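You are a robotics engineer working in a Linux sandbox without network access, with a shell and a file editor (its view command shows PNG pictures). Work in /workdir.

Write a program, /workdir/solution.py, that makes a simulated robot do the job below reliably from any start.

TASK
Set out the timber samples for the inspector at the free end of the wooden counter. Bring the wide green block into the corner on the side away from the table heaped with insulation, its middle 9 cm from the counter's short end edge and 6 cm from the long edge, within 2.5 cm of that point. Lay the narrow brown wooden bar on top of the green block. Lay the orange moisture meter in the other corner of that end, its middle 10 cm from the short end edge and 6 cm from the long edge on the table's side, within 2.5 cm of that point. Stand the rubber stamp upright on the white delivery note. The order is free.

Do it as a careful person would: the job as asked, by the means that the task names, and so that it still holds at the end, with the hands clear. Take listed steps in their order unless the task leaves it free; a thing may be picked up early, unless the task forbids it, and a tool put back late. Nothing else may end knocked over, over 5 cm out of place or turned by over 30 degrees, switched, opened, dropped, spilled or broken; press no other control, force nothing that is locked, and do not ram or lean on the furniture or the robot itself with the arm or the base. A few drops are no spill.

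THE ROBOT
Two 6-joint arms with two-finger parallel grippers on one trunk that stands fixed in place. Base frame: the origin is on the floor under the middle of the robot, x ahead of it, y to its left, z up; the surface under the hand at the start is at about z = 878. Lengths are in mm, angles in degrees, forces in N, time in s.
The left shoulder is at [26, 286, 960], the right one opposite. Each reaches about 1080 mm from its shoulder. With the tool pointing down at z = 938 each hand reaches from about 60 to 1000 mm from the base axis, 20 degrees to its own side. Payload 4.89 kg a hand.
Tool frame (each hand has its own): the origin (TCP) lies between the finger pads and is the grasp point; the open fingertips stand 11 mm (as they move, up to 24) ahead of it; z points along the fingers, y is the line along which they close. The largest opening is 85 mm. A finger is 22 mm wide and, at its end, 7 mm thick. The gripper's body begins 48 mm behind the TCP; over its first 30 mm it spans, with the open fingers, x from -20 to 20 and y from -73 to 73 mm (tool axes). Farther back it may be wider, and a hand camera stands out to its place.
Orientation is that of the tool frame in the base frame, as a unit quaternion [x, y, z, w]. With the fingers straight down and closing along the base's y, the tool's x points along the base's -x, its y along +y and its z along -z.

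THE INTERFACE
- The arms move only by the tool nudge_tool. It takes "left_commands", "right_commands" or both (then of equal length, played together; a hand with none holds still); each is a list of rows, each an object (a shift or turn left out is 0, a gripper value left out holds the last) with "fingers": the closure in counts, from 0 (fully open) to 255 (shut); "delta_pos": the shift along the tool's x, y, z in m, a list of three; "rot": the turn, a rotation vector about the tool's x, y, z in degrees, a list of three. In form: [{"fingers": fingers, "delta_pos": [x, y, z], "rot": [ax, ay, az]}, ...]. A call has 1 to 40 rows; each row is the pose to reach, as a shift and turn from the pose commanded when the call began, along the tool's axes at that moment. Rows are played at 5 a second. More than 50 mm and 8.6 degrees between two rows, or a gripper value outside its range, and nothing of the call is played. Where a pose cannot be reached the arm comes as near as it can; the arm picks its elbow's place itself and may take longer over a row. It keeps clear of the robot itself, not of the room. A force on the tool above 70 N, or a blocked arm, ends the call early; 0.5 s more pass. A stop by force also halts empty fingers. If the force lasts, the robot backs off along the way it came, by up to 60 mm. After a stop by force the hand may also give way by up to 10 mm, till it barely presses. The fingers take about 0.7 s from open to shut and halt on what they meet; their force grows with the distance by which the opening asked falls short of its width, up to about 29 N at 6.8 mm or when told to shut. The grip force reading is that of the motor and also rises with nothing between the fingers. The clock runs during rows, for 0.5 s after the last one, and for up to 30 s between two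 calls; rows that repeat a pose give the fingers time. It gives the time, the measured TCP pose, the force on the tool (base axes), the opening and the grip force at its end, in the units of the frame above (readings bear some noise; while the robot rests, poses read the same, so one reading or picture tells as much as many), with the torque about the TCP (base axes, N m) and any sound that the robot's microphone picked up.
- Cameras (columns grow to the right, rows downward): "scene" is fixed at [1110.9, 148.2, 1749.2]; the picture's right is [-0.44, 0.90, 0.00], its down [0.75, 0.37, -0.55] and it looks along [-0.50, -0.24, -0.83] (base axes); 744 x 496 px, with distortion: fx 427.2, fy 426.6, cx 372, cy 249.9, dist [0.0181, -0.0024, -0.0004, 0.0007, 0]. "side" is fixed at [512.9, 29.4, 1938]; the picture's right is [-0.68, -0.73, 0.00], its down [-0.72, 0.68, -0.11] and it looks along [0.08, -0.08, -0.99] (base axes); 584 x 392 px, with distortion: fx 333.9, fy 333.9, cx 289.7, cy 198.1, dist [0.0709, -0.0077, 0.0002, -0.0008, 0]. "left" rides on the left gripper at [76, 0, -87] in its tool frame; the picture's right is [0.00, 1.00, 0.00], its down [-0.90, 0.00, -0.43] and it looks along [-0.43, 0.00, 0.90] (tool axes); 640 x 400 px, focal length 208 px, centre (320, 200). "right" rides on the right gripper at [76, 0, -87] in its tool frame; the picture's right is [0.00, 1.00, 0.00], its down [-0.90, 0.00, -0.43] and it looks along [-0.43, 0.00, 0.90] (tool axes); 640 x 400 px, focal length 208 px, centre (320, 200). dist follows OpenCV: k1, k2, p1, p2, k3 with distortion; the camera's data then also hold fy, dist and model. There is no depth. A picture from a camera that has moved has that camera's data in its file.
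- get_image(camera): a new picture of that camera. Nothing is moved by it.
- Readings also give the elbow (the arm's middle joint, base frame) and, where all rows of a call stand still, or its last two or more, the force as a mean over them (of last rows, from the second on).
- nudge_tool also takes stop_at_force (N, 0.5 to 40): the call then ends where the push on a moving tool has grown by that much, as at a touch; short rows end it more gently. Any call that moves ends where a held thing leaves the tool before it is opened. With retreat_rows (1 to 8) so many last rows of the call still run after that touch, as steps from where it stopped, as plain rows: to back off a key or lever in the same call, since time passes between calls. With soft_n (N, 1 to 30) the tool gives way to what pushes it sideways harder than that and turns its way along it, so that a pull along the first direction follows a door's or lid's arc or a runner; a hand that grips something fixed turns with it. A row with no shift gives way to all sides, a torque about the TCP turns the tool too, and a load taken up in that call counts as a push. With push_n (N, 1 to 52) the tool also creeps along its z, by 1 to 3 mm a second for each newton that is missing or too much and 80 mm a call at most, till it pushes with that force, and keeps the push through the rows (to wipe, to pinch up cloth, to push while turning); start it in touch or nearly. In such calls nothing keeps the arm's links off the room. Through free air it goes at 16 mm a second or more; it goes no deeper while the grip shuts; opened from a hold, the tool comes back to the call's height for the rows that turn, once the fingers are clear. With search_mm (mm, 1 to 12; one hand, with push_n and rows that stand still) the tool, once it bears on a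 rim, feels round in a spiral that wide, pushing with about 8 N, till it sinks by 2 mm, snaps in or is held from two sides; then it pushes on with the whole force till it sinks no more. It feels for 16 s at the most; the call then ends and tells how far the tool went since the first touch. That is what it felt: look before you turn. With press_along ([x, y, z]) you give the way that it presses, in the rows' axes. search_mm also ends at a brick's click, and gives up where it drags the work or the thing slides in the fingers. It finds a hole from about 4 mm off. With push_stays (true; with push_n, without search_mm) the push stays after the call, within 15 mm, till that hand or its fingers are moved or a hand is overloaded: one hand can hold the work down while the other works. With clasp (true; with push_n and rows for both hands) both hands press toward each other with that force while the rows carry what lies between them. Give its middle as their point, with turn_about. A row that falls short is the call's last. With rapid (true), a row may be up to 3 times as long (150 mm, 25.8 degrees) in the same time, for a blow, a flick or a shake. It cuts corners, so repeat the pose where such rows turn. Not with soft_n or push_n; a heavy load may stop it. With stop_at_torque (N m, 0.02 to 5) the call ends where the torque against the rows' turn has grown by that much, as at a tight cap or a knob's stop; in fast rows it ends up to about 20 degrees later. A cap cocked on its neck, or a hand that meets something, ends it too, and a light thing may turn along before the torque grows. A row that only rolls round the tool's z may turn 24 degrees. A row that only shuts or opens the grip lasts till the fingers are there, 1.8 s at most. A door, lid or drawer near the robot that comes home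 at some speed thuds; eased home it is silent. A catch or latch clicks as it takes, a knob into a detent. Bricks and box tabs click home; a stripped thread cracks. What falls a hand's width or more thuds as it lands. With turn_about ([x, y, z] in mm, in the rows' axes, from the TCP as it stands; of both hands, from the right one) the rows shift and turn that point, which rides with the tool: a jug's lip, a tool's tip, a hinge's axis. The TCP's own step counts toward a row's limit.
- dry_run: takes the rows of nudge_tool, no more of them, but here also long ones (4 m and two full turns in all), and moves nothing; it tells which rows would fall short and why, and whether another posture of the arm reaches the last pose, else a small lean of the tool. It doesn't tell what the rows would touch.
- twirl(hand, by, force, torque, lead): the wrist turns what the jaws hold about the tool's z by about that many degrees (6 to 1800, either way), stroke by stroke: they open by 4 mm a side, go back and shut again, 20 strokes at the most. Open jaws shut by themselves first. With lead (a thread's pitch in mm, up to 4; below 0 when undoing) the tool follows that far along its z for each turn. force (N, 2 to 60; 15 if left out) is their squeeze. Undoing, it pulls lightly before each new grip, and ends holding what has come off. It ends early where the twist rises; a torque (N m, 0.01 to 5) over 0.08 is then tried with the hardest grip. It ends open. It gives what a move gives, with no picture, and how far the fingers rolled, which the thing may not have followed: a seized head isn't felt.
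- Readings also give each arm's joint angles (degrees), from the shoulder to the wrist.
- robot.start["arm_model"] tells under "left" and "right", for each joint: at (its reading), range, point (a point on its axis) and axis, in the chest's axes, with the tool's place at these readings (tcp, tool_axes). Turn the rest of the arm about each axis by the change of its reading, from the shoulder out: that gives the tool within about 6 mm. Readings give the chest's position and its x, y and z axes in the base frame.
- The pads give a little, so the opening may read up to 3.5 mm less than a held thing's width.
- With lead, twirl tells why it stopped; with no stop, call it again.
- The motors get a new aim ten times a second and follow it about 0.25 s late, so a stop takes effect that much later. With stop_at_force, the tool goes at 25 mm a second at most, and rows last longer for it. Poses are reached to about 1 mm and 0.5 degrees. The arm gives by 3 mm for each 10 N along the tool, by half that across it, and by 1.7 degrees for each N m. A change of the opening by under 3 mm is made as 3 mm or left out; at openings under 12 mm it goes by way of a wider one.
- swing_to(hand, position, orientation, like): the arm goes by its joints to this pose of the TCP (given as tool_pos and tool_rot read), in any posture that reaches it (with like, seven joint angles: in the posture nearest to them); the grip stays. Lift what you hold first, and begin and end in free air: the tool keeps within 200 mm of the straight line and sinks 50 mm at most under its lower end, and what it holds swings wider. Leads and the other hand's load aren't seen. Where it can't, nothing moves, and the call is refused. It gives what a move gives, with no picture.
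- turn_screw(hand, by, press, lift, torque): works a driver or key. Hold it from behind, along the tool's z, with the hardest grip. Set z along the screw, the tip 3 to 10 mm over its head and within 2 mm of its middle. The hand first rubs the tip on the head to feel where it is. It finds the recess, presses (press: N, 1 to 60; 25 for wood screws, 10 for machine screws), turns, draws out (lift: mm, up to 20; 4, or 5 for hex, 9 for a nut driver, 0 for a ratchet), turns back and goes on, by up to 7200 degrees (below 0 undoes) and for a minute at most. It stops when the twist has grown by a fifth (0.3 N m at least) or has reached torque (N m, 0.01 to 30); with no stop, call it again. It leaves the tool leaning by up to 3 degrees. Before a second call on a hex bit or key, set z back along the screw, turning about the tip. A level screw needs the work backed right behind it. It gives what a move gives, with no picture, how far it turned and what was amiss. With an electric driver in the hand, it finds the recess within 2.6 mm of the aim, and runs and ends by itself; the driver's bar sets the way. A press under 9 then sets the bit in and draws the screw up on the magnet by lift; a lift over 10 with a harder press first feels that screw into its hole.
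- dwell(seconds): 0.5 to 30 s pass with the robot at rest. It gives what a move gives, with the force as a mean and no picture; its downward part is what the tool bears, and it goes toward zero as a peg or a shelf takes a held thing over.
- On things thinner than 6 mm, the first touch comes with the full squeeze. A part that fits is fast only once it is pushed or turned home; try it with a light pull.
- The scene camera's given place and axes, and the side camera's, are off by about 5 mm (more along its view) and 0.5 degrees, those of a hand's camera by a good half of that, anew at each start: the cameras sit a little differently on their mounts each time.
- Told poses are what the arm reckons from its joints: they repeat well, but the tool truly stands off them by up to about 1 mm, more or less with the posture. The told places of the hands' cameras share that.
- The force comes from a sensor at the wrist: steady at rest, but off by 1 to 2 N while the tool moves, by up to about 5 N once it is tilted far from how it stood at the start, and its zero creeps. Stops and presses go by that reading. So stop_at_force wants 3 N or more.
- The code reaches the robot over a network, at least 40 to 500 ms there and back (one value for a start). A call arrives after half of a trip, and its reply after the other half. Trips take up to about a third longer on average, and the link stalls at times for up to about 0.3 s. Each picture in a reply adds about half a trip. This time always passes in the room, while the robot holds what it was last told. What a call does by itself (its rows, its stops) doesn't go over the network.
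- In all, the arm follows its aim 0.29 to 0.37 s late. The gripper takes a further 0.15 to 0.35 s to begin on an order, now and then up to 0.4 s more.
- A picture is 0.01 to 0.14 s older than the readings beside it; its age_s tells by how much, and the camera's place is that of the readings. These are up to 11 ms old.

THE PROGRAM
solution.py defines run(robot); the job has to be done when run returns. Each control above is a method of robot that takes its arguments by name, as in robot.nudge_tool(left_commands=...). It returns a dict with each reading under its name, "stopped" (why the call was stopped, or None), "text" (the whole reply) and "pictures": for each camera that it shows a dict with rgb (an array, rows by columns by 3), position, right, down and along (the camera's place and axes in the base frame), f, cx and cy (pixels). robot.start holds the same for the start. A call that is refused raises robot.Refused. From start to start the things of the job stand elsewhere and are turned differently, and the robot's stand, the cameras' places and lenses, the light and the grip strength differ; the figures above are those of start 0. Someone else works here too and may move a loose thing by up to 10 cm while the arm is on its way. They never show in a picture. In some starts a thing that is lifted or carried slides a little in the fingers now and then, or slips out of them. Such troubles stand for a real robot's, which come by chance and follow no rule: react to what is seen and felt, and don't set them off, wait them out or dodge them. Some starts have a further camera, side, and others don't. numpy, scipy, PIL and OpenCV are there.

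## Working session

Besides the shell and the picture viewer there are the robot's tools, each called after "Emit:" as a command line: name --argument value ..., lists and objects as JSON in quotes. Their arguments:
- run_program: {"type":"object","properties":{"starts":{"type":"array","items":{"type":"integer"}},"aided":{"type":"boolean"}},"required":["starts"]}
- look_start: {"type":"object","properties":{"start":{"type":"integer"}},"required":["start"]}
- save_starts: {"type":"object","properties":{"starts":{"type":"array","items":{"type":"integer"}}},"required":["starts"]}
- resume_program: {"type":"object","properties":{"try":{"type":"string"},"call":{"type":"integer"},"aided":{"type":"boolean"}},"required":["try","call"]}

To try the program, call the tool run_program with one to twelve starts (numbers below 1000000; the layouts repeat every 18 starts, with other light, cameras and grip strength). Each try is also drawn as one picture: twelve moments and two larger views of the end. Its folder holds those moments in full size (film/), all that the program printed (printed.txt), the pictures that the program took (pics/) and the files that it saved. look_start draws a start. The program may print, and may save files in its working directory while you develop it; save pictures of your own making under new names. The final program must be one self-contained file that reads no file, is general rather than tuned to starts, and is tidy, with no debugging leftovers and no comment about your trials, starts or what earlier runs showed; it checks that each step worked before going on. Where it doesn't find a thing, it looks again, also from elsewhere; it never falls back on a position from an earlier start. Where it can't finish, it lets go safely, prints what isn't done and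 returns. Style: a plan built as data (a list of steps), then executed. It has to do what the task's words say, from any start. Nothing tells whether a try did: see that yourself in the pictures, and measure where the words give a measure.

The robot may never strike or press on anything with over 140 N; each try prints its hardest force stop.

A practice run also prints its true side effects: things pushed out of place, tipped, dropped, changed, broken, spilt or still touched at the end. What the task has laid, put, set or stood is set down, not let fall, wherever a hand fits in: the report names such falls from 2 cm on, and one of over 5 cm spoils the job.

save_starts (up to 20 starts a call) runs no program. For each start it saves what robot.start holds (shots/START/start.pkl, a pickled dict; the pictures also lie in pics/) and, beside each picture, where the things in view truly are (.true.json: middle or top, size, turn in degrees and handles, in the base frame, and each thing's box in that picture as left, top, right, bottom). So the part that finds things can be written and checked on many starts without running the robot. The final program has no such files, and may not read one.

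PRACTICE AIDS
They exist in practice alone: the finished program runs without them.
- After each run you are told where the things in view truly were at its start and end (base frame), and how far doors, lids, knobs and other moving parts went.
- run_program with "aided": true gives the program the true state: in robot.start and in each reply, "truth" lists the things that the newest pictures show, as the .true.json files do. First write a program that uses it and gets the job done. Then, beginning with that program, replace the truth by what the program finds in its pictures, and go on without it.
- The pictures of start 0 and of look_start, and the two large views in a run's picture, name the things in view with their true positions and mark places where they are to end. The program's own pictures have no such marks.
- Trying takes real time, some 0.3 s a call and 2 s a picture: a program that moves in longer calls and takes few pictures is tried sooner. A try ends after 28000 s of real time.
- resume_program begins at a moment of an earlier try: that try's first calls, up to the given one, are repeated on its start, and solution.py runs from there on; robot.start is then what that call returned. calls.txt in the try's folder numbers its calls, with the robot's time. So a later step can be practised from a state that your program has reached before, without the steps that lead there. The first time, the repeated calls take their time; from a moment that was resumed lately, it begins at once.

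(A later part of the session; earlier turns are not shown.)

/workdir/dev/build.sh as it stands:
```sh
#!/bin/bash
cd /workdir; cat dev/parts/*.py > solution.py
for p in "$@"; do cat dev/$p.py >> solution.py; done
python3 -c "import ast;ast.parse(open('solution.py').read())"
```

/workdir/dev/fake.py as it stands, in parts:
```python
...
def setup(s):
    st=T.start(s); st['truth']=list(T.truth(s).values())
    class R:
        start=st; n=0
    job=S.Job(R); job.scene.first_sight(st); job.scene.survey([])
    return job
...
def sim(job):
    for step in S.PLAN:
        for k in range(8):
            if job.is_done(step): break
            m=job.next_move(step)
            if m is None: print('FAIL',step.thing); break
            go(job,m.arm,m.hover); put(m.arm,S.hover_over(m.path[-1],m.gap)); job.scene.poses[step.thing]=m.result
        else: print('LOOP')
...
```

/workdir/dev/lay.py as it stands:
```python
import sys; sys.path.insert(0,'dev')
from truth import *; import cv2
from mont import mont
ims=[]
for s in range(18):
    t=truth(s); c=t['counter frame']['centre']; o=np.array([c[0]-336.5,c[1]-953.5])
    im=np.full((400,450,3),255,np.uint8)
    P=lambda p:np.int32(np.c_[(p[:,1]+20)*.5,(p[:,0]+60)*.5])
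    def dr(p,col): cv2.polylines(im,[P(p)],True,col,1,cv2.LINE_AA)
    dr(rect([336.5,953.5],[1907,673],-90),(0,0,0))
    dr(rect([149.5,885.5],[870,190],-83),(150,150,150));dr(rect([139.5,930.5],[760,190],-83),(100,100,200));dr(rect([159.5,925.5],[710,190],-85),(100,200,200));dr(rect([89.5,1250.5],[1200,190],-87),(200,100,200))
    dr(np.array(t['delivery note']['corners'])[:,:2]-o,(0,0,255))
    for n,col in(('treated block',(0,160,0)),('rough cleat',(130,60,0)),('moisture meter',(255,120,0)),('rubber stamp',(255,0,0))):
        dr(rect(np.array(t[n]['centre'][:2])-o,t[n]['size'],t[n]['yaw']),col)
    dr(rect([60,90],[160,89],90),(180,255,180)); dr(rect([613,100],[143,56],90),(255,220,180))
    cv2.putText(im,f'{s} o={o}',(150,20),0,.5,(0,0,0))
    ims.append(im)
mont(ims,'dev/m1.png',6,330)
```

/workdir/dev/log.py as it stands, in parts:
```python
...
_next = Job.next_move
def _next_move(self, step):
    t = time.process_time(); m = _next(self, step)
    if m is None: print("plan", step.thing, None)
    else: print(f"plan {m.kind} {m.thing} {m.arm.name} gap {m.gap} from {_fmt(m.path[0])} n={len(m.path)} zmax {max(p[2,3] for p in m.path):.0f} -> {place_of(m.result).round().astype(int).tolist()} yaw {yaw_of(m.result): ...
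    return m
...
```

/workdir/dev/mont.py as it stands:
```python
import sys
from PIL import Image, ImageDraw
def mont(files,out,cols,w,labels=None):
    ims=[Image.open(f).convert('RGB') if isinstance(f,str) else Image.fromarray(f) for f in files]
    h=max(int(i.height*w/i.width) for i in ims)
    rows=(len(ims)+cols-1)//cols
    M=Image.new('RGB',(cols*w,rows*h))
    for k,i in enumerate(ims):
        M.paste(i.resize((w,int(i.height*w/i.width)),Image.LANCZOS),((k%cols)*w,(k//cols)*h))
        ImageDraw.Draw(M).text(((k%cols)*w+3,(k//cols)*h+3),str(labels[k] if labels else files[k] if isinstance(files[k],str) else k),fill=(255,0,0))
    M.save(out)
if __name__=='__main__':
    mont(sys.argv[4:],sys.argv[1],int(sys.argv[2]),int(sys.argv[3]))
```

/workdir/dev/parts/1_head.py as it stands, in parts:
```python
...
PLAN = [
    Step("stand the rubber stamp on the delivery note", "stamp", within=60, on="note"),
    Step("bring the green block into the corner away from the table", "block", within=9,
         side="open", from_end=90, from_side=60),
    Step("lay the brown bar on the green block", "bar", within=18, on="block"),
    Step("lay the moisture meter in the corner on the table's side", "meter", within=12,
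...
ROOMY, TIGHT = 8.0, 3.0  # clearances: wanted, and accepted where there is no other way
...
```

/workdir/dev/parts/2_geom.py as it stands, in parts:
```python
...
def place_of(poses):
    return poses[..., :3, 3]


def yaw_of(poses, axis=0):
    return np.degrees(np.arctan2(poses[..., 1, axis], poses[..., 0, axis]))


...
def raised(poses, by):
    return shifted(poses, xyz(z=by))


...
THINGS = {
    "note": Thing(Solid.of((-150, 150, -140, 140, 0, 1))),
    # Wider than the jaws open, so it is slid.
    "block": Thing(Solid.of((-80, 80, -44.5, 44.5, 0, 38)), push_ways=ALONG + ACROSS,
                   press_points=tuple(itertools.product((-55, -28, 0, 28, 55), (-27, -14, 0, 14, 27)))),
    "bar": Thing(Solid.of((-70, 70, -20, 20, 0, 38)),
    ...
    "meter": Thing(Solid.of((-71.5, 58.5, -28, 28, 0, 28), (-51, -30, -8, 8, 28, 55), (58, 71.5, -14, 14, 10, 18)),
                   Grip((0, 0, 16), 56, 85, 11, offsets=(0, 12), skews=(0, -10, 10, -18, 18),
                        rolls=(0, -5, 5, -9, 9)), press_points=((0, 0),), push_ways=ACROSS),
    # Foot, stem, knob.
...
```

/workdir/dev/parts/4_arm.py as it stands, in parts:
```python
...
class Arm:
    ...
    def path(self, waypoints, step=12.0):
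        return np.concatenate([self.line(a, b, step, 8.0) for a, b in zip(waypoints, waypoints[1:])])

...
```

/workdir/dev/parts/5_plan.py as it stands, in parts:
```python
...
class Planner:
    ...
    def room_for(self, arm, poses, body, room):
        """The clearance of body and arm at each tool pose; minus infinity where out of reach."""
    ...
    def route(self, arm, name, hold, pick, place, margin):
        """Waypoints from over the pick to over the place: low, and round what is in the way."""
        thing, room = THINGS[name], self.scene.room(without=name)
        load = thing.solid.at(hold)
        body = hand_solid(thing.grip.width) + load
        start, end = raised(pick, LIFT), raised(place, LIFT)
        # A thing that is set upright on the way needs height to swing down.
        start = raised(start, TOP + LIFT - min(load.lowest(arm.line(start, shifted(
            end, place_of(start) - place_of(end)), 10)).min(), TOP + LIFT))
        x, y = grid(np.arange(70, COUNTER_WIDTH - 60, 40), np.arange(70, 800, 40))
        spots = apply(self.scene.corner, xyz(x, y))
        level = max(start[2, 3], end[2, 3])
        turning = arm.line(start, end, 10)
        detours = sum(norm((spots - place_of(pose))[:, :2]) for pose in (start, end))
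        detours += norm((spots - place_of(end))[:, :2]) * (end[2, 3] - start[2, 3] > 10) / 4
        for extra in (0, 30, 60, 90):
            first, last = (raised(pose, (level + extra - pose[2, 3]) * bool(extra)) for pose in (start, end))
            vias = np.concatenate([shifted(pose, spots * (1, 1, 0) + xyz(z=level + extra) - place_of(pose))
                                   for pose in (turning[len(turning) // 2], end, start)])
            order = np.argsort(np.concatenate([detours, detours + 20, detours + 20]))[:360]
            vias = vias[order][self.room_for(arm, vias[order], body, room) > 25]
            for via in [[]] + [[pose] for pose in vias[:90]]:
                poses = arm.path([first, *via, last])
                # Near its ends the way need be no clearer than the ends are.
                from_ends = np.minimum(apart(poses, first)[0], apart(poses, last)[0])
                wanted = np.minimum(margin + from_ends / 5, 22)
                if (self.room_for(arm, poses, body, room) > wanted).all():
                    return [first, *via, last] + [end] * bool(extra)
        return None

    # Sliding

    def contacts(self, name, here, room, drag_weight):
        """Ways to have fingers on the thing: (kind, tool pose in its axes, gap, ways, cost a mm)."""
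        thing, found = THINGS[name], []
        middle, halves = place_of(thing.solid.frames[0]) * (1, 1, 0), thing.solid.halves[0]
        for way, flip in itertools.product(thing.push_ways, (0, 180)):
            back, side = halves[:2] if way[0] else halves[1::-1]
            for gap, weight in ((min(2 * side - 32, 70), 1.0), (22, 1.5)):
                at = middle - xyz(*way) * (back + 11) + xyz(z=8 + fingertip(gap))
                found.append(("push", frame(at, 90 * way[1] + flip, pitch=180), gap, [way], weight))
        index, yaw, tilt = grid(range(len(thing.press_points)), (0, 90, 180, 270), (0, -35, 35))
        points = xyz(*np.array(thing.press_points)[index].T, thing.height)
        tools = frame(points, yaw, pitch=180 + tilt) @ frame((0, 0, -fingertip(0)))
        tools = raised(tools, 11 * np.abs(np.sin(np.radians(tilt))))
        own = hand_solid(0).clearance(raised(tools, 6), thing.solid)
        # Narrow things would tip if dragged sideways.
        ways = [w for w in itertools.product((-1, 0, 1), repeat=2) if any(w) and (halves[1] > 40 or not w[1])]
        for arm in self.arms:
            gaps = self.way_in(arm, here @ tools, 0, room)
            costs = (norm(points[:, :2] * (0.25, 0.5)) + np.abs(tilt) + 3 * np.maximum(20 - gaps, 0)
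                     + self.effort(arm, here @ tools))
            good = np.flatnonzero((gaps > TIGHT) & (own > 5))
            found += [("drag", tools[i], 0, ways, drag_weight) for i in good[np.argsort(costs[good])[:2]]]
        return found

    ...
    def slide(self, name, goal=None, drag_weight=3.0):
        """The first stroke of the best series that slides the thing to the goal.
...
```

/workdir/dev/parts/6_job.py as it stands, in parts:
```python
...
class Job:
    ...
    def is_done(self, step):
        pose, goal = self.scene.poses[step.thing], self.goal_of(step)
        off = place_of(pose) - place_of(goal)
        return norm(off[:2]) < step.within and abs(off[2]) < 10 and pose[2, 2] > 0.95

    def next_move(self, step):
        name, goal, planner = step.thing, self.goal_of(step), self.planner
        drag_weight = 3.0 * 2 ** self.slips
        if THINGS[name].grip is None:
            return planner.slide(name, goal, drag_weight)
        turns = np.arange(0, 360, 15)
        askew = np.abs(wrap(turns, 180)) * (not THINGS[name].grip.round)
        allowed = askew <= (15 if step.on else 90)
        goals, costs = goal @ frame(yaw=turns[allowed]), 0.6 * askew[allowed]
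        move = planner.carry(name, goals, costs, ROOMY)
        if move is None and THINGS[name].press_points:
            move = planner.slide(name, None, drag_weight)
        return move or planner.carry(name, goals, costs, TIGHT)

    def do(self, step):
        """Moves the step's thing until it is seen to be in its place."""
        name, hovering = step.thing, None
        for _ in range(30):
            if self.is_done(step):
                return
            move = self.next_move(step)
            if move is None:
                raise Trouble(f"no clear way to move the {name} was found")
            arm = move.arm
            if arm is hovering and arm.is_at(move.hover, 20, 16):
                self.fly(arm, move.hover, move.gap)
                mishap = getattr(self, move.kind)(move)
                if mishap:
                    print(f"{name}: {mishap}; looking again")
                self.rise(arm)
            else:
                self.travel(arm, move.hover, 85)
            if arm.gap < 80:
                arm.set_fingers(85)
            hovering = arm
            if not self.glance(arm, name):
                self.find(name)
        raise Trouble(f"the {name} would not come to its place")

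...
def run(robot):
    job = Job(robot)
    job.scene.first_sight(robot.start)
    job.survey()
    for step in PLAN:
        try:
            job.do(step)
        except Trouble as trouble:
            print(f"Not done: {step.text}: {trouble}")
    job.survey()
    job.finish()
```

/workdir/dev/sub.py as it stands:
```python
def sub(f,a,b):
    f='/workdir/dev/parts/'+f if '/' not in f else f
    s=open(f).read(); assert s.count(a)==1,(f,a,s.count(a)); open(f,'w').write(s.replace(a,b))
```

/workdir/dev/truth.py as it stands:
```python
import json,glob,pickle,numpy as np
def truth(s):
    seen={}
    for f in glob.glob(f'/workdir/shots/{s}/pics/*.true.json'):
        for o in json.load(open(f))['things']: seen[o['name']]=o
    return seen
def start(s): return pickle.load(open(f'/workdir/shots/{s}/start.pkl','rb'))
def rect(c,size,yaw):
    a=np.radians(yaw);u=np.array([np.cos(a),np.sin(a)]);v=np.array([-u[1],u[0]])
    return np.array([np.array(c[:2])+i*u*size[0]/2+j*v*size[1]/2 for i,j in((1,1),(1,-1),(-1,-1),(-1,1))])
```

```bash
cd /workdir && python3 dev/lay.py && cat > /tmp/t.py <<'E'
import sys; sys.path[:0]=['/workdir','/workdir/dev']
import fake as F, solution as S, numpy as np
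for s in range(18):
    job=F.setup(s); sc=job.scene
    print(s, S.place_of(sc.corner).round(), {n:(S.place_of(p)[:2].round().astype(int).tolist(), round(S.yaw_of(p))) for n,p in sc.poses.items() if n in('meter','bar')})
E
python3 /tmp/t.py
```

```text
0 [ 350. -250.  878.] {'bar': ([860, 232], -10), 'meter': ([968, 109], 90)}
1 [ 350. -400.  878.] {'bar': ([649, 150], -42), 'meter': ([811, 114], 90)}
2 [ 250. -200.  878.] {'bar': ([741, 312], 93), 'meter': ([846, 119], 90)}
3 [ 300. -200.  878.] {'bar': ([827, 309], -162), 'meter': ([901, 172], 90)}
4 [ 400. -350.  878.] {'bar': ([872, 160], -21), 'meter': ([1007, -18], 90)}
5 [ 350. -350.  878.] {'bar': ([825, 125], -40), 'meter': ([983, 19], 90)}
6 [ 400. -350.  878.] {'bar': ([858, 125], 106), 'meter': ([1027, 241], 90)}
7 [ 300. -250.  878.] {'bar': ([716, 226], -88), 'meter': ([927, 499], 90)}
8 [ 300. -250.  878.] {'bar': ([844, 226], 101), 'meter': ([709, 218], 90)}
9 [ 350. -200.  878.] {'bar': ([833, 317], -83), 'meter': ([911, 274], 90)}
10 [ 350. -250.  878.] {'bar': ([666, 224], -39), 'meter': ([888, 220], 90)}
11 [ 250. -200.  878.] {'bar': ([640, 280], -64), 'meter': ([890, 528], 90)}
12 [ 350. -350.  878.] {'bar': ([685, 187], 2), 'meter': ([883, 314], 90)}
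13 [ 350. -300.  878.] {'bar': ([870, 168], 61), 'meter': ([971, 300], 90)}
14 [ 350. -300.  878.] {'bar': ([738, 177], 90), 'meter': ([990, 383], 90)}
15 [ 300. -300.  878.] {'bar': ([683, 260], 49), 'meter': ([841, 169], 90)}
16 [ 300. -400.  878.] {'bar': ([677, 69], 129), 'meter': ([805, 175], 90)}
17 [ 300. -200.  878.] {'bar': ([628, 294], 104), 'meter': ([705, 415], 90)}
```

View /workdir/dev/m1.png

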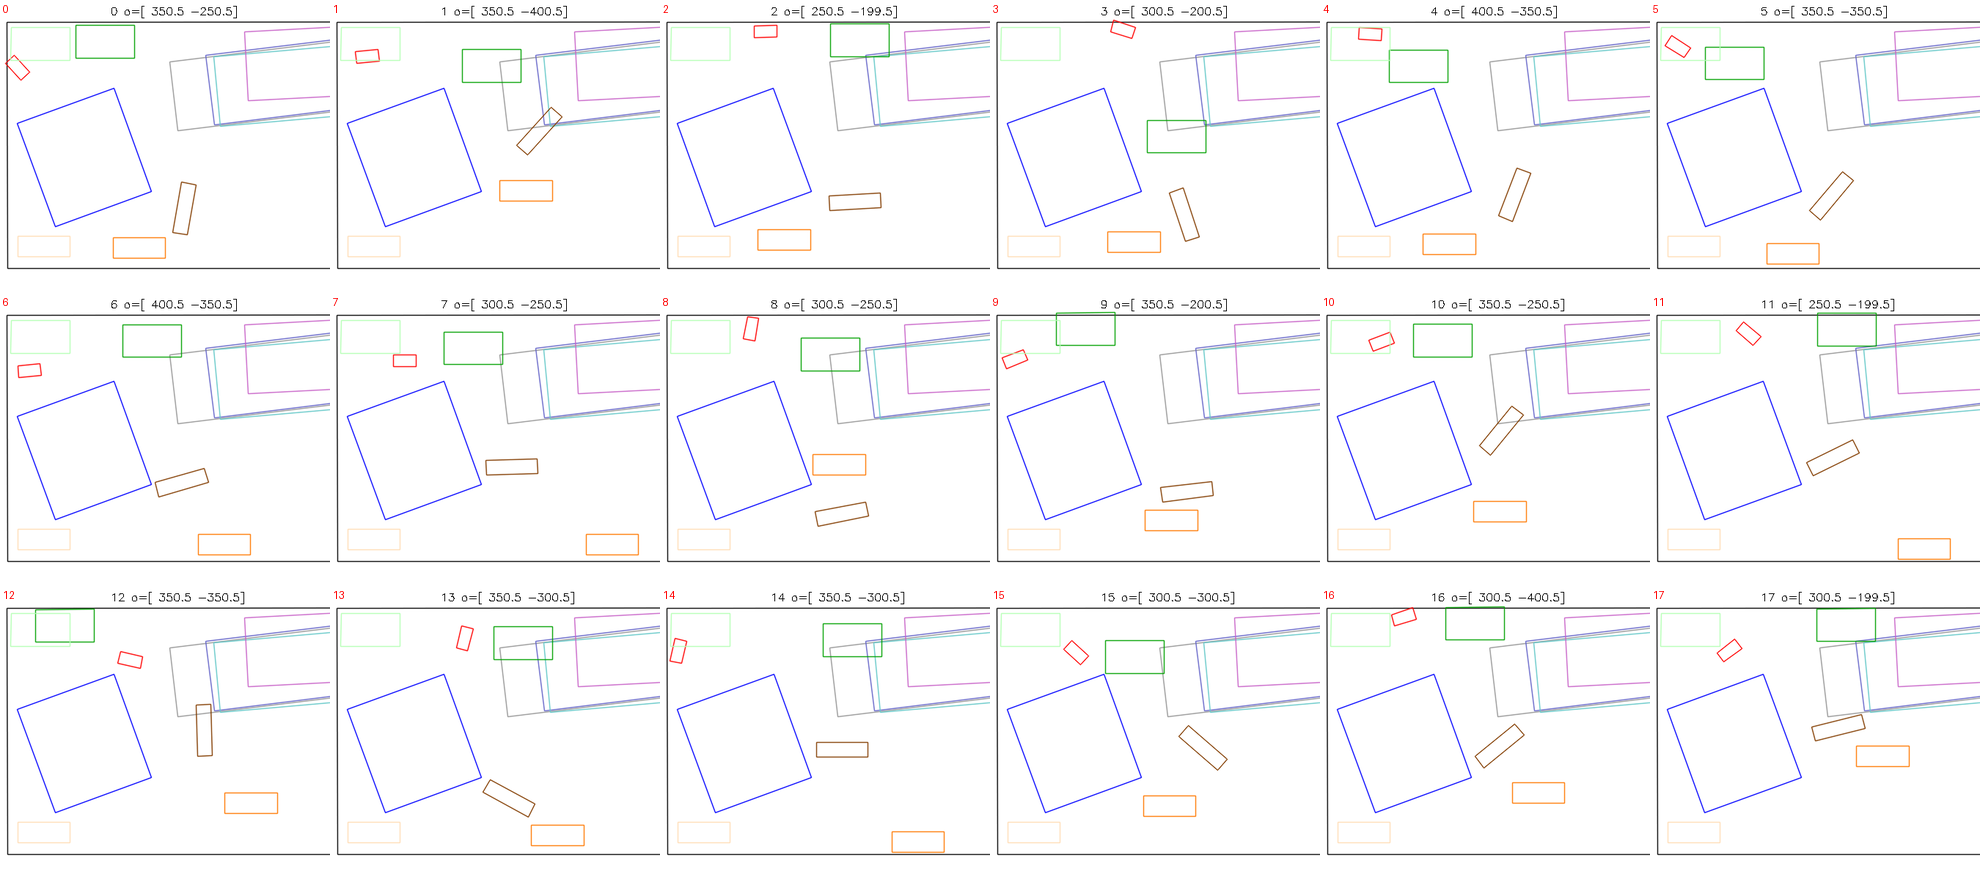

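```bash
cd /workdir && cat > /tmp/e.py <<'E'
import sys; sys.path.insert(0,'/workdir/dev')
from sub import sub
sub('2_geom.py','''skews=(0, -10, 10, -18, 18),
                        rolls=(0, -5, 5, -9, 9)), press_points''','''skews=(0, -8, 8, -15, 15, -22, 22),
                        rolls=(0, -5, 5, -9, 9, -13, 13)), press_points''')
sub('5_plan.py','''                wanted = np.minimum(margin + from_ends / 5, 22)
                if (self.room_for(arm, poses, body, room) > wanted).all():
''','''                wanted = np.minimum(margin + from_ends / 5, 22)
                gaps = self.room_for(arm, poses, body, room)
                # Less will do underneath.
                if (gaps > TIGHT).all() and (
                        np.maximum(gaps, self.room_for(arm, raised(poses, 10), body, room)) > wanted).all():
''')
sub('5_plan.py','''(0, 90, 180, 270), (0, -35, 35))''','''np.arange(0, 360, 30), (0, -30, 30, 42))''')
sub('5_plan.py','''np.abs(tilt) + 3 * np.maximum(20 - gaps, 0)
''','''np.abs(tilt) + 3 * np.maximum(20 - gaps, 0) + yaw % 90 / 5
''')
sub('6_job.py','''    def next_move(self, step):''','''    def next_move(self, step, easy_only):''')
sub('6_job.py','''        if move is None and THINGS[name].press_points:
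            move = planner.slide(name, None, drag_weight)
''','''        if move or easy_only:
            return move
        if THINGS[name].press_points:
            move = planner.slide(name, None, drag_weight)
''')
sub('6_job.py','''    def do(self, step):''','''    def do(self, step, easy_only):''')
sub('6_job.py','''self.next_move(step)''','''self.next_move(step, easy_only)''')
sub('6_job.py','''    for step in PLAN:
        try:
            job.do(step)
        except Trouble as trouble:
            print(f"Not done: {step.text}: {trouble}")
''','''    for easy_only, step in itertools.product((True, False), PLAN):
        try:
            job.do(step, easy_only)
        except Trouble as trouble:
            print(f"Not done: {step.text}: {trouble}")
''')
sub('/workdir/dev/log.py','''def _next_move(self, step):
    t = time.process_time(); m = _next(self, step)''','''def _next_move(self, step, easy):
    t = time.process_time(); m = _next(self, step, easy)''')
sub('/workdir/dev/fake.py','''    for step in S.PLAN:
        for k in range(8):
            if job.is_done(step): break
            m=job.next_move(step)
            if m is None: print('FAIL',step.thing); break''','''    for easy,step in S.itertools.product((True,False),S.PLAN):
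        for k in range(8):
            if job.is_done(step): break
            m=job.next_move(step,easy)
            if m is None: print('later' if easy else 'FAIL',step.thing); break''')
E
python3 /tmp/e.py && dev/build.sh aided log && time python3 dev/fake.py 0 1 4 5 6 10 12 17 2>&1 | cut -c1-170
```

```text
== 0
plan carry stamp left gap 70 from [475, -222, 946] yaw -47 tilt 0 roll 0 n=4 zmax 962 -> [720, -40, 879] yaw 50 (0.2s)
plan push block right gap 57.0 from [404, 128, 906] yaw 90 tilt 0 roll 0 n=2 zmax 906 -> [404, -160, 878] yaw -90 (1.8s)
plan carry bar left gap 68 from [860, 232, 910] yaw -10 tilt 0 roll 0 n=5 zmax 963 -> [404, -160, 916] yaw -90 (0.2s)
plan carry meter left gap 85 from [967, 114, 904] yaw -75 tilt 30 roll 0 n=4 zmax 919 -> [810, 210, 878] yaw -150 (0.3s)
plan carry meter right gap 85 from [806, 207, 904] yaw 30 tilt 30 roll 0 n=5 zmax 919 -> [964, -150, 878] yaw -105 (0.5s)
== 1
plan carry stamp right gap 70 from [445, -319, 946] yaw 6 tilt 0 roll 0 n=4 zmax 962 -> [720, -190, 879] yaw 95 (0.1s)
plan drag block right gap 0 from [470, -7, 940] yaw 0 tilt 0 roll 0 n=8 zmax 940 -> [410, -110, 878] yaw -90 (2.8s)
plan push block right gap 57.0 from [410, 1, 906] yaw 90 tilt 0 roll 0 n=2 zmax 906 -> [410, -310, 878] yaw -90 (1.9s)
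plan bar None
later bar
plan carry meter right gap 85 from [811, 122, 904] yaw 90 tilt 22 roll 0 n=4 zmax 919 -> [964, -300, 878] yaw 75 (0.6s)
plan drag bar right gap 0 from [692, 122, 940] yaw 48 tilt 0 roll 0 n=7 zmax 940 -> [731, 76, 878] yaw -42 (1.4s)
plan carry bar left gap 68 from [731, 76, 910] yaw -42 tilt 0 roll 0 n=5 zmax 963 -> [410, -310, 916] yaw -90 (0.3s)
== 4
plan carry stamp right gap 70 from [433, -233, 946] yaw -3 tilt 0 roll 0 n=5 zmax 962 -> [770, -140, 879] yaw 80 (0.2s)
plan push block right gap 57.0 from [521, 9, 906] yaw 90 tilt 0 roll 0 n=2 zmax 906 -> [521, -260, 878] yaw -90 (1.8s)
plan push block right gap 70 from [596, -260, 903] yaw 0 tilt 0 roll 0 n=2 zmax 903 -> [460, -260, 878] yaw -90 (0.8s)
plan carry bar left gap 68 from [872, 160, 910] yaw -21 tilt 0 roll 0 n=5 zmax 963 -> [460, -260, 916] yaw -90 (0.1s)
plan carry meter left gap 85 from [1003, -12, 911] yaw -81 tilt 46 roll 13 n=5 zmax 926 -> [860, 110, 878] yaw -150 (0.3s)
plan carry meter right gap 85 from [856, 107, 904] yaw 30 tilt 30 roll 0 n=5 zmax 919 -> [1014, -250, 878] yaw -120 (0.5s)
== 5
plan carry stamp right gap 70 from [418, -295, 946] yaw -3 tilt 0 roll 0 n=5 zmax 962 -> [720, -140, 879] yaw -130 (0.2s)
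plan push block left gap 57.0 from [463, -29, 906] yaw -90 tilt 0 roll 0 n=2 zmax 906 -> [463, -260, 878] yaw -90 (1.7s)
plan push block right gap 70 from [538, -260, 903] yaw 0 tilt 0 roll 0 n=2 zmax 903 -> [410, -260, 878] yaw -90 (0.8s)
plan carry bar left gap 68 from [825, 125, 910] yaw -40 tilt 0 roll 0 n=5 zmax 963 -> [410, -260, 916] yaw -90 (0.1s)
plan carry meter left gap 85 from [981, 36, 907] yaw -79 tilt 38 roll 5 n=4 zmax 922 -> [900, 64, 878] yaw -150 (0.4s)
plan carry meter right gap 85 from [897, 63, 904] yaw 30 tilt 22 roll 0 n=4 zmax 919 -> [964, -250, 878] yaw -105 (0.5s)
== 6
plan carry stamp right gap 70 from [553, -290, 946] yaw 5 tilt 0 roll 0 n=4 zmax 962 -> [770, -140, 879] yaw 95 (0.2s)
plan drag block left gap 0 from [471, 45, 940] yaw 0 tilt 0 roll 0 n=6 zmax 940 -> [461, -54, 878] yaw -90 (3.2s)
plan push block right gap 57.0 from [461, 57, 906] yaw 90 tilt 0 roll 0 n=2 zmax 906 -> [460, -260, 878] yaw -90 (2.2s)
plan carry bar left gap 68 from [858, 125, 910] yaw -74 tilt 0 roll 0 n=5 zmax 963 -> [460, -260, 916] yaw 90 (0.2s)
plan carry meter left gap 85 from [1024, 246, 909] yaw -82 tilt 39 roll 9 n=4 zmax 924 -> [860, 110, 878] yaw 180 (0.4s)
plan carry meter right gap 85 from [856, 110, 904] yaw 0 tilt 30 roll 0 n=5 zmax 919 -> [1014, -250, 878] yaw -120 (0.5s)
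== 10
plan carry stamp left gap 70 from [424, -102, 946] yaw -39 tilt 0 roll 0 n=4 zmax 962 -> [720, -40, 879] yaw 110 (0.2s)
plan drag block left gap 0 from [420, 65, 940] yaw 0 tilt 0 roll 0 n=2 zmax 940 -> [411, 45, 878] yaw -90 (2.3s)
plan push block right gap 57.0 from [411, 156, 906] yaw 90 tilt 0 roll 0 n=2 zmax 906 -> [410, -160, 878] yaw -90 (2.2s)
plan bar None
later bar
plan carry meter left gap 85 from [888, 220, 903] yaw -90 tilt 0 roll 0 n=5 zmax 978 -> [496, 74, 878] yaw 60 (1.4s)
plan carry meter right gap 85 from [503, 88, 904] yaw 60 tilt 22 roll 0 n=6 zmax 949 -> [964, -150, 878] yaw -105 (2.6s)
plan drag bar right gap 0 from [691, 199, 942] yaw 51 tilt 30 roll 0 n=4 zmax 942 -> [705, 193, 878] yaw -39 (2.1s)
plan push bar left gap 22 from [673, 153, 910] yaw 51 tilt 0 roll 0 n=2 zmax 910 -> [730, 224, 878] yaw -39 (2.2s)
plan carry bar left gap 68 from [730, 224, 910] yaw -39 tilt 0 roll 0 n=5 zmax 963 -> [410, -160, 916] yaw -90 (0.5s)
== 12
plan carry stamp left gap 70 from [493, -15, 946] yaw -43 tilt 0 roll 0 n=4 zmax 962 -> [720, -140, 879] yaw 80 (0.1s)
plan drag block right gap 0 from [399, -193, 940] yaw 0 tilt 0 roll 0 n=5 zmax 940 -> [410, -260, 878] yaw -90 (0.8s)
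plan bar None
later bar
plan carry meter left gap 85 from [883, 314, 903] yaw -90 tilt 0 roll 0 n=5 zmax 918 -> [810, 110, 878] yaw -150 (0.5s)
plan carry meter right gap 85 from [809, 109, 903] yaw 30 tilt 12 roll 0 n=4 zmax 918 -> [964, -250, 878] yaw -120 (0.5s)
plan drag bar left gap 0 from [685, 187, 940] yaw 2 tilt 0 roll 0 n=4 zmax 940 -> [735, 189, 878] yaw 2 (2.4s)
plan carry bar left gap 68 from [735, 189, 910] yaw 2 tilt 0 roll 0 n=5 zmax 993 -> [410, -260, 916] yaw 90 (0.4s)
== 17
plan carry stamp right gap 70 from [417, -3, 946] yaw 37 tilt 0 roll 0 n=4 zmax 962 -> [670, 10, 879] yaw 125 (0.2s)
plan drag block left gap 0 from [347, 315, 940] yaw 0 tilt 0 roll 0 n=12 zmax 940 -> [360, 93, 878] yaw -90 (2.5s)
plan push block right gap 57.0 from [360, 204, 906] yaw 90 tilt 0 roll 0 n=2 zmax 906 -> [360, -110, 878] yaw -90 (1.8s)
plan bar None
later bar
plan carry meter left gap 85 from [705, 420, 904] yaw 90 tilt 30 roll 0 n=4 zmax 919 -> [914, -100, 878] yaw 120 (0.6s)
plan drag bar left gap 0 from [636, 296, 940] yaw 14 tilt 0 roll 0 n=5 zmax 940 -> [647, 216, 878] yaw 104 (2.2s)
plan carry bar right gap 68 from [647, 216, 910] yaw 104 tilt 0 roll 0 n=5 zmax 963 -> [360, -110, 916] yaw 90 (0.4s)
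real	0m34.090s
user	0m50.609s
sys	0m1.052s
```

Emit:
run_program --starts '[0,1,3,4]' --aided true

```text
start 0: the program ran to its end; ended at 234 s after 98 calls; force stops 0; side effects: none; picture: runs/005_start0/film.png
truly, at the start (base frame, mm): moisture meter middle [968.0, 109.0, 892.0], turned 0.0 degrees; counter frame middle [687.0, 703.0, 439.0], turned -90.0 degrees; rubber stamp middle [475.0, -222.0, 917.0], turned 43.0 degrees; delivery note middle [720.0, -40.0, 878.0], its own corners [[531.0, 40.0, 878.0], [627.0, -223.0, 878.0], [909.0, -120.0, 878.0], [813.0, 143.0, 878.0]], 100% lying open; treated block middle [404.0, 17.0, 897.0], turned -90.0 degrees; rough cleat middle [860.0, 232.0, 897.0], turned -10.0 degrees
truly, at the end (base frame, mm): moisture meter middle [963.0, -151.0, 892.0], turned 165.0 degrees; counter frame middle [687.0, 703.0, 439.0], turned -90.0 degrees; rubber stamp middle [719.0, -39.0, 917.0], turned 50.0 degrees; delivery note middle [720.0, -40.0, 878.0], its own corners [[531.0, 40.0, 878.0], [627.0, -223.0, 878.0], [909.0, -120.0, 878.0], [813.0, 143.0, 878.0]], 100% lying open; treated block middle [403.0, -160.0, 897.0], turned -90.0 degrees; rough cleat middle [402.0, -160.0, 935.0], turned -90.0 degrees; flooring plank middle [490.0, 680.0, 955.0], turned -83.0 degrees; flooring plank middle [510.0, 675.0, 941.0], turned -85.0 degrees; flooring plank middle [500.0, 635.0, 927.0], turned -83.0 degrees; flooring plank middle [440.0, 1000.0, 913.0], turned -87.0 degrees
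truly, parts that move: moisture meter power switch turns from 0 (shut) to 50 (open) degrees: -0 at the start, -0 to -0 on the way, -0 at the end
plan carry stamp left gap 70 from [475, -222, 946] yaw -47 tilt 0 roll 0 n=4 zmax 962 -> [720, -40, 879] yaw 50 (0.2s)
plan carry stamp left gap 70 from [475, -222, 946] yaw -47 tilt 0 roll 0 n=4 zmax 962 -> [720, -40, 879] yaw 50 (0.1s)
  DO carry t=28.9 call 14
plan push block right gap 57.0 from [404, 128, 906] yaw 90 tilt 0 roll 0 n=2 zmax 906 -> [404, -160, 878] yaw -90 (1.0s)
plan push block right gap 57.0 from [404, 128, 906] yaw 90 tilt 0 roll 0 n=2 zmax 906 -> [404, -160, 878] yaw -90 (0.8s)
  DO push t=67.8 call 30
plan carry bar left gap 68 from [860, 232, 910] yaw -10 tilt 0 roll 0 n=5 zmax 963 -> [403, -160, 916] yaw -90 (0.1s)
plan carry bar left gap 68 from [860, 232, 910] yaw -10 tilt 0 roll 0 n=5 zmax 963 -> [403, -160, 916] yaw -90 (0.1s)
  DO carry t=103.3 call 42
bar: the hand met something on its way down; looking again
   MOVED bar [860. 232. 878.] -10 -> [937. 280. 878.] -11
plan carry bar left gap 68 from [935, 280, 910] yaw -11 tilt 12 roll 0 n=5 zmax 963 -> [403, -160, 916] yaw -90 (0.1s)
plan carry bar left gap 68 from [935, 280, 910] yaw -11 tilt 12 roll 0 n=5 zmax 963 -> [403, -160, 916] yaw -90 (0.1s)
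  DO carry t=117.9 call 51
plan carry meter left gap 85 from [967, 114, 904] yaw -75 tilt 30 roll 0 n=4 zmax 919 -> [810, 210, 878] yaw -150 (0.4s)
plan carry meter left gap 85 from [967, 114, 904] yaw -75 tilt 30 roll 0 n=4 zmax 919 -> [810, 210, 878] yaw -150 (0.3s)
  DO carry t=152.5 call 65
   MOVED meter [810. 210. 878.] -150 -> [814. 212. 878.] -151
plan carry meter right gap 85 from [810, 210, 904] yaw 29 tilt 30 roll 0 n=4 zmax 919 -> [964, -150, 878] yaw -105 (0.4s)
plan carry meter right gap 85 from [810, 210, 904] yaw 29 tilt 30 roll 0 n=4 zmax 919 -> [964, -150, 878] yaw -105 (0.4s)
  DO carry t=188.7 call 78

start 1: the program ran to its end; ended at 307 s after 128 calls; force stops 0; side effects: none; picture: runs/005_start1/film.png
truly, at the start (base frame, mm): moisture meter middle [811.0, 114.0, 892.0], turned 0.0 degrees; counter frame middle [687.0, 553.0, 439.0], turned -90.0 degrees; rubber stamp middle [445.0, -319.0, 917.0], turned 96.0 degrees; delivery note middle [720.0, -190.0, 878.0], its own corners [[531.0, -110.0, 878.0], [627.0, -373.0, 878.0], [909.0, -270.0, 878.0], [813.0, -7.0, 878.0]], 100% lying open; treated block middle [470.0, 21.0, 897.0], turned -90.0 degrees; rough cleat middle [649.0, 150.0, 897.0], turned -42.0 degrees; moisture meter power switch middle [811.0, 73.0, 922.0], turned to -0.0 degrees (shut 0.0, open 50.0)
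truly, at the end (base frame, mm): moisture meter middle [964.0, -299.0, 892.0], turned -15.0 degrees; counter frame middle [687.0, 553.0, 439.0], turned -90.0 degrees; rubber stamp middle [721.0, -190.0, 917.0], turned 95.0 degrees; delivery note middle [720.0, -190.0, 878.0], its own corners [[531.0, -110.0, 878.0], [627.0, -373.0, 878.0], [909.0, -270.0, 878.0], [813.0, -7.0, 878.0]], 100% lying open; treated block middle [402.0, -310.0, 897.0], turned -90.0 degrees; rough cleat middle [403.0, -309.0, 935.0], turned -89.0 degrees; flooring plank middle [490.0, 530.0, 955.0], turned -83.0 degrees; flooring plank middle [510.0, 525.0, 941.0], turned -85.0 degrees; flooring plank middle [440.0, 850.0, 913.0], turned -87.0 degrees; flooring plank middle [460.0, 830.0, 899.0], turned -87.0 degrees; flooring plank middle [500.0, 485.0, 927.0], turned -83.0 degrees
truly, parts that move: moisture meter power switch turns from 0 (shut) to 50 (open) degrees: -0 at the start, -0 to -0 on the way, -0 at the end
plan carry stamp right gap 70 from [445, -319, 946] yaw 6 tilt 0 roll 0 n=4 zmax 962 -> [720, -190, 879] yaw 95 (0.2s)
plan carry stamp right gap 70 from [445, -319, 946] yaw 6 tilt 0 roll 0 n=4 zmax 962 -> [720, -190, 879] yaw 95 (0.2s)
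  DO carry t=36.1 call 15
plan drag block right gap 0 from [470, -7, 940] yaw 0 tilt 0 roll 0 n=8 zmax 940 -> [410, -110, 878] yaw -90 (2.0s)
plan drag block right gap 0 from [470, -7, 940] yaw 0 tilt 0 roll 0 n=8 zmax 940 -> [410, -110, 878] yaw -90 (2.1s)
  DO drag t=72.2 call 29
plan push block left gap 57.0 from [410, 0, 906] yaw -90 tilt 0 roll 0 n=2 zmax 906 -> [410, -310, 878] yaw -90 (0.8s)
plan push block left gap 57.0 from [410, 0, 906] yaw -90 tilt 0 roll 0 n=2 zmax 906 -> [410, -310, 878] yaw -90 (0.8s)
  DO push t=119.9 call 55
   MOVED block [ 410. -310.  878.] -90 -> [ 402. -310.  878.] -90
plan bar None
Not done: lay the brown bar on the green block: no clear way to move the bar was found
plan carry meter right gap 85 from [811, 122, 904] yaw 90 tilt 22 roll 0 n=4 zmax 919 -> [964, -300, 878] yaw 75 (0.3s)
plan carry meter right gap 85 from [811, 122, 904] yaw 90 tilt 22 roll 0 n=4 zmax 919 -> [964, -300, 878] yaw 75 (0.4s)
  DO carry t=158.4 call 66
plan drag bar right gap 0 from [692, 122, 940] yaw 48 tilt 0 roll 0 n=7 zmax 940 -> [731, 76, 878] yaw -42 (0.8s)
plan drag bar right gap 0 from [692, 122, 940] yaw 48 tilt 0 roll 0 n=7 zmax 940 -> [731, 76, 878] yaw -42 (0.7s)
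  DO drag t=195.4 call 79
plan carry bar left gap 68 from [733, 75, 910] yaw -43 tilt 0 roll 0 n=5 zmax 963 -> [402, -310, 916] yaw -90 (0.3s)
plan carry bar left gap 68 from [733, 75, 910] yaw -43 tilt 0 roll 0 n=5 zmax 963 -> [402, -310, 916] yaw -90 (0.4s)
  DO carry t=241.7 call 104

start 3: the program ran to its end; ended at 486 s after 225 calls; force stops 0; side effects: none; picture: runs/005_start3/film.png
truly, at the start (base frame, mm): moisture meter middle [901.0, 172.0, 892.0], turned 0.0 degrees; counter frame middle [637.0, 753.0, 439.0], turned -90.0 degrees; rubber stamp middle [321.0, 142.0, 917.0], turned 72.0 degrees; delivery note middle [670.0, 10.0, 878.0], its own corners [[481.0, 90.0, 878.0], [577.0, -173.0, 878.0], [859.0, -70.0, 878.0], [763.0, 193.0, 878.0]], 100% lying open; treated block middle [613.0, 288.0, 897.0], turned -90.0 degrees; rough cleat middle [827.0, 309.0, 897.0], turned -162.0 degrees; flooring plank middle [450.0, 685.0, 927.0], turned -83.0 degrees; flooring plank middle [460.0, 725.0, 941.0], turned -85.0 degrees; flooring plank middle [440.0, 730.0, 955.0], turned -83.0 degrees; moisture meter power switch middle [901.0, 131.0, 922.0], turned to -0.0 degrees (shut 0.0, open 50.0)
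truly, at the end (base frame, mm): moisture meter middle [914.0, -100.0, 892.0], turned 30.0 degrees; counter frame middle [637.0, 753.0, 439.0], turned -90.0 degrees; rubber stamp middle [671.0, 11.0, 917.0], turned 65.0 degrees; delivery note middle [670.0, 10.0, 878.0], its own corners [[481.0, 90.0, 878.0], [577.0, -173.0, 878.0], [859.0, -70.0, 878.0], [763.0, 193.0, 878.0]], 100% lying open; treated block middle [360.0, -110.0, 897.0], turned -90.0 degrees; rough cleat middle [360.0, -111.0, 935.0], turned -90.0 degrees; flooring plank middle [440.0, 730.0, 955.0], turned -83.0 degrees; flooring plank middle [460.0, 725.0, 941.0], turned -85.0 degrees; flooring plank middle [450.0, 685.0, 927.0], turned -83.0 degrees
truly, parts that move: moisture meter power switch turns from 0 (shut) to 50 (open) degrees: -0 at the start, -0 to -0 on the way, -0 at the end
n push block left gap 22 from [580, 188, 910] yaw -16 tilt 0 roll 0 n=2 zmax 910 -> [466, 221, 878] yaw -106 (2.0s)
  DO push t=164.9 call 88
plan drag block left gap 0 from [466, 221, 940] yaw -7 tilt 0 roll 0 n=3 zmax 940 -> [462, 191, 878] yaw -97 (2.2s)
plan drag block left gap 0 from [466, 221, 940] yaw -7 tilt 0 roll 0 n=3 zmax 940 -> [462, 191, 878] yaw -97 (2.0s)
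  DO drag t=189.9 call 99
plan push block left gap 22 from [536, 176, 910] yaw -10 tilt 0 roll 0 n=2 zmax 910 -> [434, 194, 878] yaw -100 (2.3s)
plan push block left gap 22 from [536, 176, 910] yaw -10 tilt 0 roll 0 n=2 zmax 910 -> [415, 197, 878] yaw -100 (2.1s)
  DO push t=215.3 call 114
plan drag block left gap 0 from [413, 198, 940] yaw -1 tilt 0 roll 0 n=2 zmax 940 -> [413, 188, 878] yaw -91 (1.6s)
plan drag block left gap 0 from [413, 198, 940] yaw -1 tilt 0 roll 0 n=2 zmax 940 -> [413, 188, 878] yaw -91 (1.9s)
  DO drag t=239.5 call 125
plan push block left gap 22 from [489, 187, 910] yaw -2 tilt 0 roll 0 n=2 zmax 910 -> [339, 193, 878] yaw -92 (1.3s)
plan push block left gap 22 from [489, 187, 910] yaw -2 tilt 0 roll 0 n=2 zmax 910 -> [339, 193, 878] yaw -92 (1.5s)
  DO push t=261.4 call 138
plan push block right gap 22 from [339, 303, 910] yaw 90 tilt 0 roll 0 n=2 zmax 910 -> [339, 91, 878] yaw -90 (1.1s)
plan push block right gap 22 from [339, 303, 910] yaw 90 tilt 0 roll 0 n=2 zmax 910 -> [339, 91, 878] yaw -90 (1.0s)
  DO push t=295.0 call 151
plan push block left gap 70 from [266, 91, 903] yaw 0 tilt 0 roll 0 n=2 zmax 903 -> [360, 91, 878] yaw -90 (0.9s)
plan push block left gap 70 from [266, 91, 903] yaw 0 tilt 0 roll 0 n=2 zmax 903 -> [360, 91, 878] yaw -90 (1.1s)
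  DO push t=329.7 call 164
plan push block right gap 57.0 from [360, 202, 906] yaw 90 tilt 0 roll 0 n=2 zmax 906 -> [360, -110, 878] yaw -90 (0.9s)
plan push block right gap 57.0 from [360, 202, 906] yaw 90 tilt 0 roll 0 n=2 zmax 906 -> [360, -110, 878] yaw -90 (0.9s)
  DO push t=359.8 call 176
plan carry bar left gap 68 from [827, 309, 910] yaw 18 tilt 0 roll 0 n=5 zmax 963 -> [360, -110, 916] yaw -90 (0.1s)
plan carry bar left gap 68 from [827, 309, 910] yaw 18 tilt 0 roll 0 n=5 zmax 963 -> [360, -110, 916] yaw -90 (0.1s)
  DO carry t=395.7 call 188
plan carry meter left gap 85 from [901, 177, 904] yaw 90 tilt 30 roll 0 n=4 zmax 919 -> [914, -100, 878] yaw 120 (0.3s)
plan carry meter left gap 85 from [901, 177, 904] yaw 90 tilt 30 roll 0 n=4 zmax 919 -> [914, -100, 878] yaw 120 (0.4s)
  DO carry t=431.6 call 203

start 4: the program ran to its end; ended at 234 s after 101 calls; force stops 0; side effects: none; picture: runs/005_start4/film.png
truly, at the start (base frame, mm): moisture meter middle [1007.0, -18.0, 892.0], turned 0.0 degrees; counter frame middle [737.0, 603.0, 439.0], turned -90.0 degrees; rubber stamp middle [433.0, -233.0, 917.0], turned 87.0 degrees; delivery note middle [770.0, -140.0, 878.0], its own corners [[581.0, -60.0, 878.0], [677.0, -323.0, 878.0], [959.0, -220.0, 878.0], [863.0, 43.0, 878.0]], 100% lying open; treated block middle [521.0, -102.0, 897.0], turned -90.0 degrees; rough cleat middle [872.0, 160.0, 897.0], turned -21.0 degrees
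truly, at the end (base frame, mm): moisture meter middle [1013.0, -252.0, 892.0], turned 150.0 degrees; counter frame middle [737.0, 603.0, 439.0], turned -90.0 degrees; rubber stamp middle [769.0, -141.0, 917.0], turned 79.0 degrees; delivery note middle [770.0, -140.0, 878.0], its own corners [[581.0, -60.0, 878.0], [677.0, -323.0, 878.0], [959.0, -220.0, 878.0], [863.0, 43.0, 878.0]], 100% lying open; treated block middle [461.0, -260.0, 897.0], turned -90.0 degrees; rough cleat middle [461.0, -259.0, 935.0], turned -90.0 degrees; flooring plank middle [540.0, 580.0, 955.0], turned -83.0 degrees; flooring plank middle [560.0, 575.0, 941.0], turned -85.0 degrees; flooring plank middle [550.0, 535.0, 927.0], turned -83.0 degrees; flooring plank middle [500.0, 895.0, 885.0], turned -87.0 degrees
truly, parts that move: moisture meter power switch turns from 0 (shut) to 50 (open) degrees: -0 at the start, -0 to -0 on the way, -0 at the end
plan carry stamp right gap 70 from [433, -233, 946] yaw -3 tilt 0 roll 0 n=5 zmax 962 -> [770, -140, 879] yaw 80 (0.2s)
plan carry stamp right gap 70 from [433, -233, 946] yaw -3 tilt 0 roll 0 n=5 zmax 962 -> [770, -140, 879] yaw 80 (0.2s)
  DO carry t=32.3 call 15
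plan push block right gap 57.0 from [521, 9, 906] yaw 90 tilt 0 roll 0 n=2 zmax 906 -> [521, -260, 878] yaw -90 (1.1s)
plan push block right gap 57.0 from [521, 9, 906] yaw 90 tilt 0 roll 0 n=2 zmax 906 -> [521, -260, 878] yaw -90 (1.1s)
  DO push t=64.0 call 30
plan push block right gap 70 from [596, -260, 903] yaw 0 tilt 0 roll 0 n=2 zmax 903 -> [460, -260, 878] yaw -90 (0.7s)
plan push block right gap 70 from [596, -260, 903] yaw 0 tilt 0 roll 0 n=2 zmax 903 -> [460, -260, 878] yaw -90 (0.6s)
  DO push t=91.1 call 41
plan carry bar left gap 68 from [872, 160, 910] yaw -21 tilt 0 roll 0 n=5 zmax 963 -> [461, -260, 916] yaw -90 (0.1s)
plan carry bar left gap 68 from [872, 160, 910] yaw -21 tilt 0 roll 0 n=5 zmax 963 -> [461, -260, 916] yaw -90 (0.1s)
  DO carry t=118.4 call 53
plan carry meter left gap 85 from [1003, -12, 911] yaw -81 tilt 46 roll 13 n=5 zmax 926 -> [860, 110, 878] yaw -150 (0.3s)
plan carry meter left gap 85 from [1003, -12, 911] yaw -81 tilt 46 roll 13 n=5 zmax 926 -> [860, 110, 878] yaw -150 (0.3s)
  DO carry t=150.7 call 67
plan carry meter right gap 85 from [859, 110, 904] yaw 20 tilt 30 roll 0 n=4 zmax 919 -> [1014, -250, 878] yaw -120 (0.4s)
plan carry meter right gap 85 from [859, 110, 904] yaw 20 tilt 30 roll 0 n=4 zmax 919 -> [1014, -250, 878] yaw -120 (0.4s)
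  DO carry t=190.0 call 81
```

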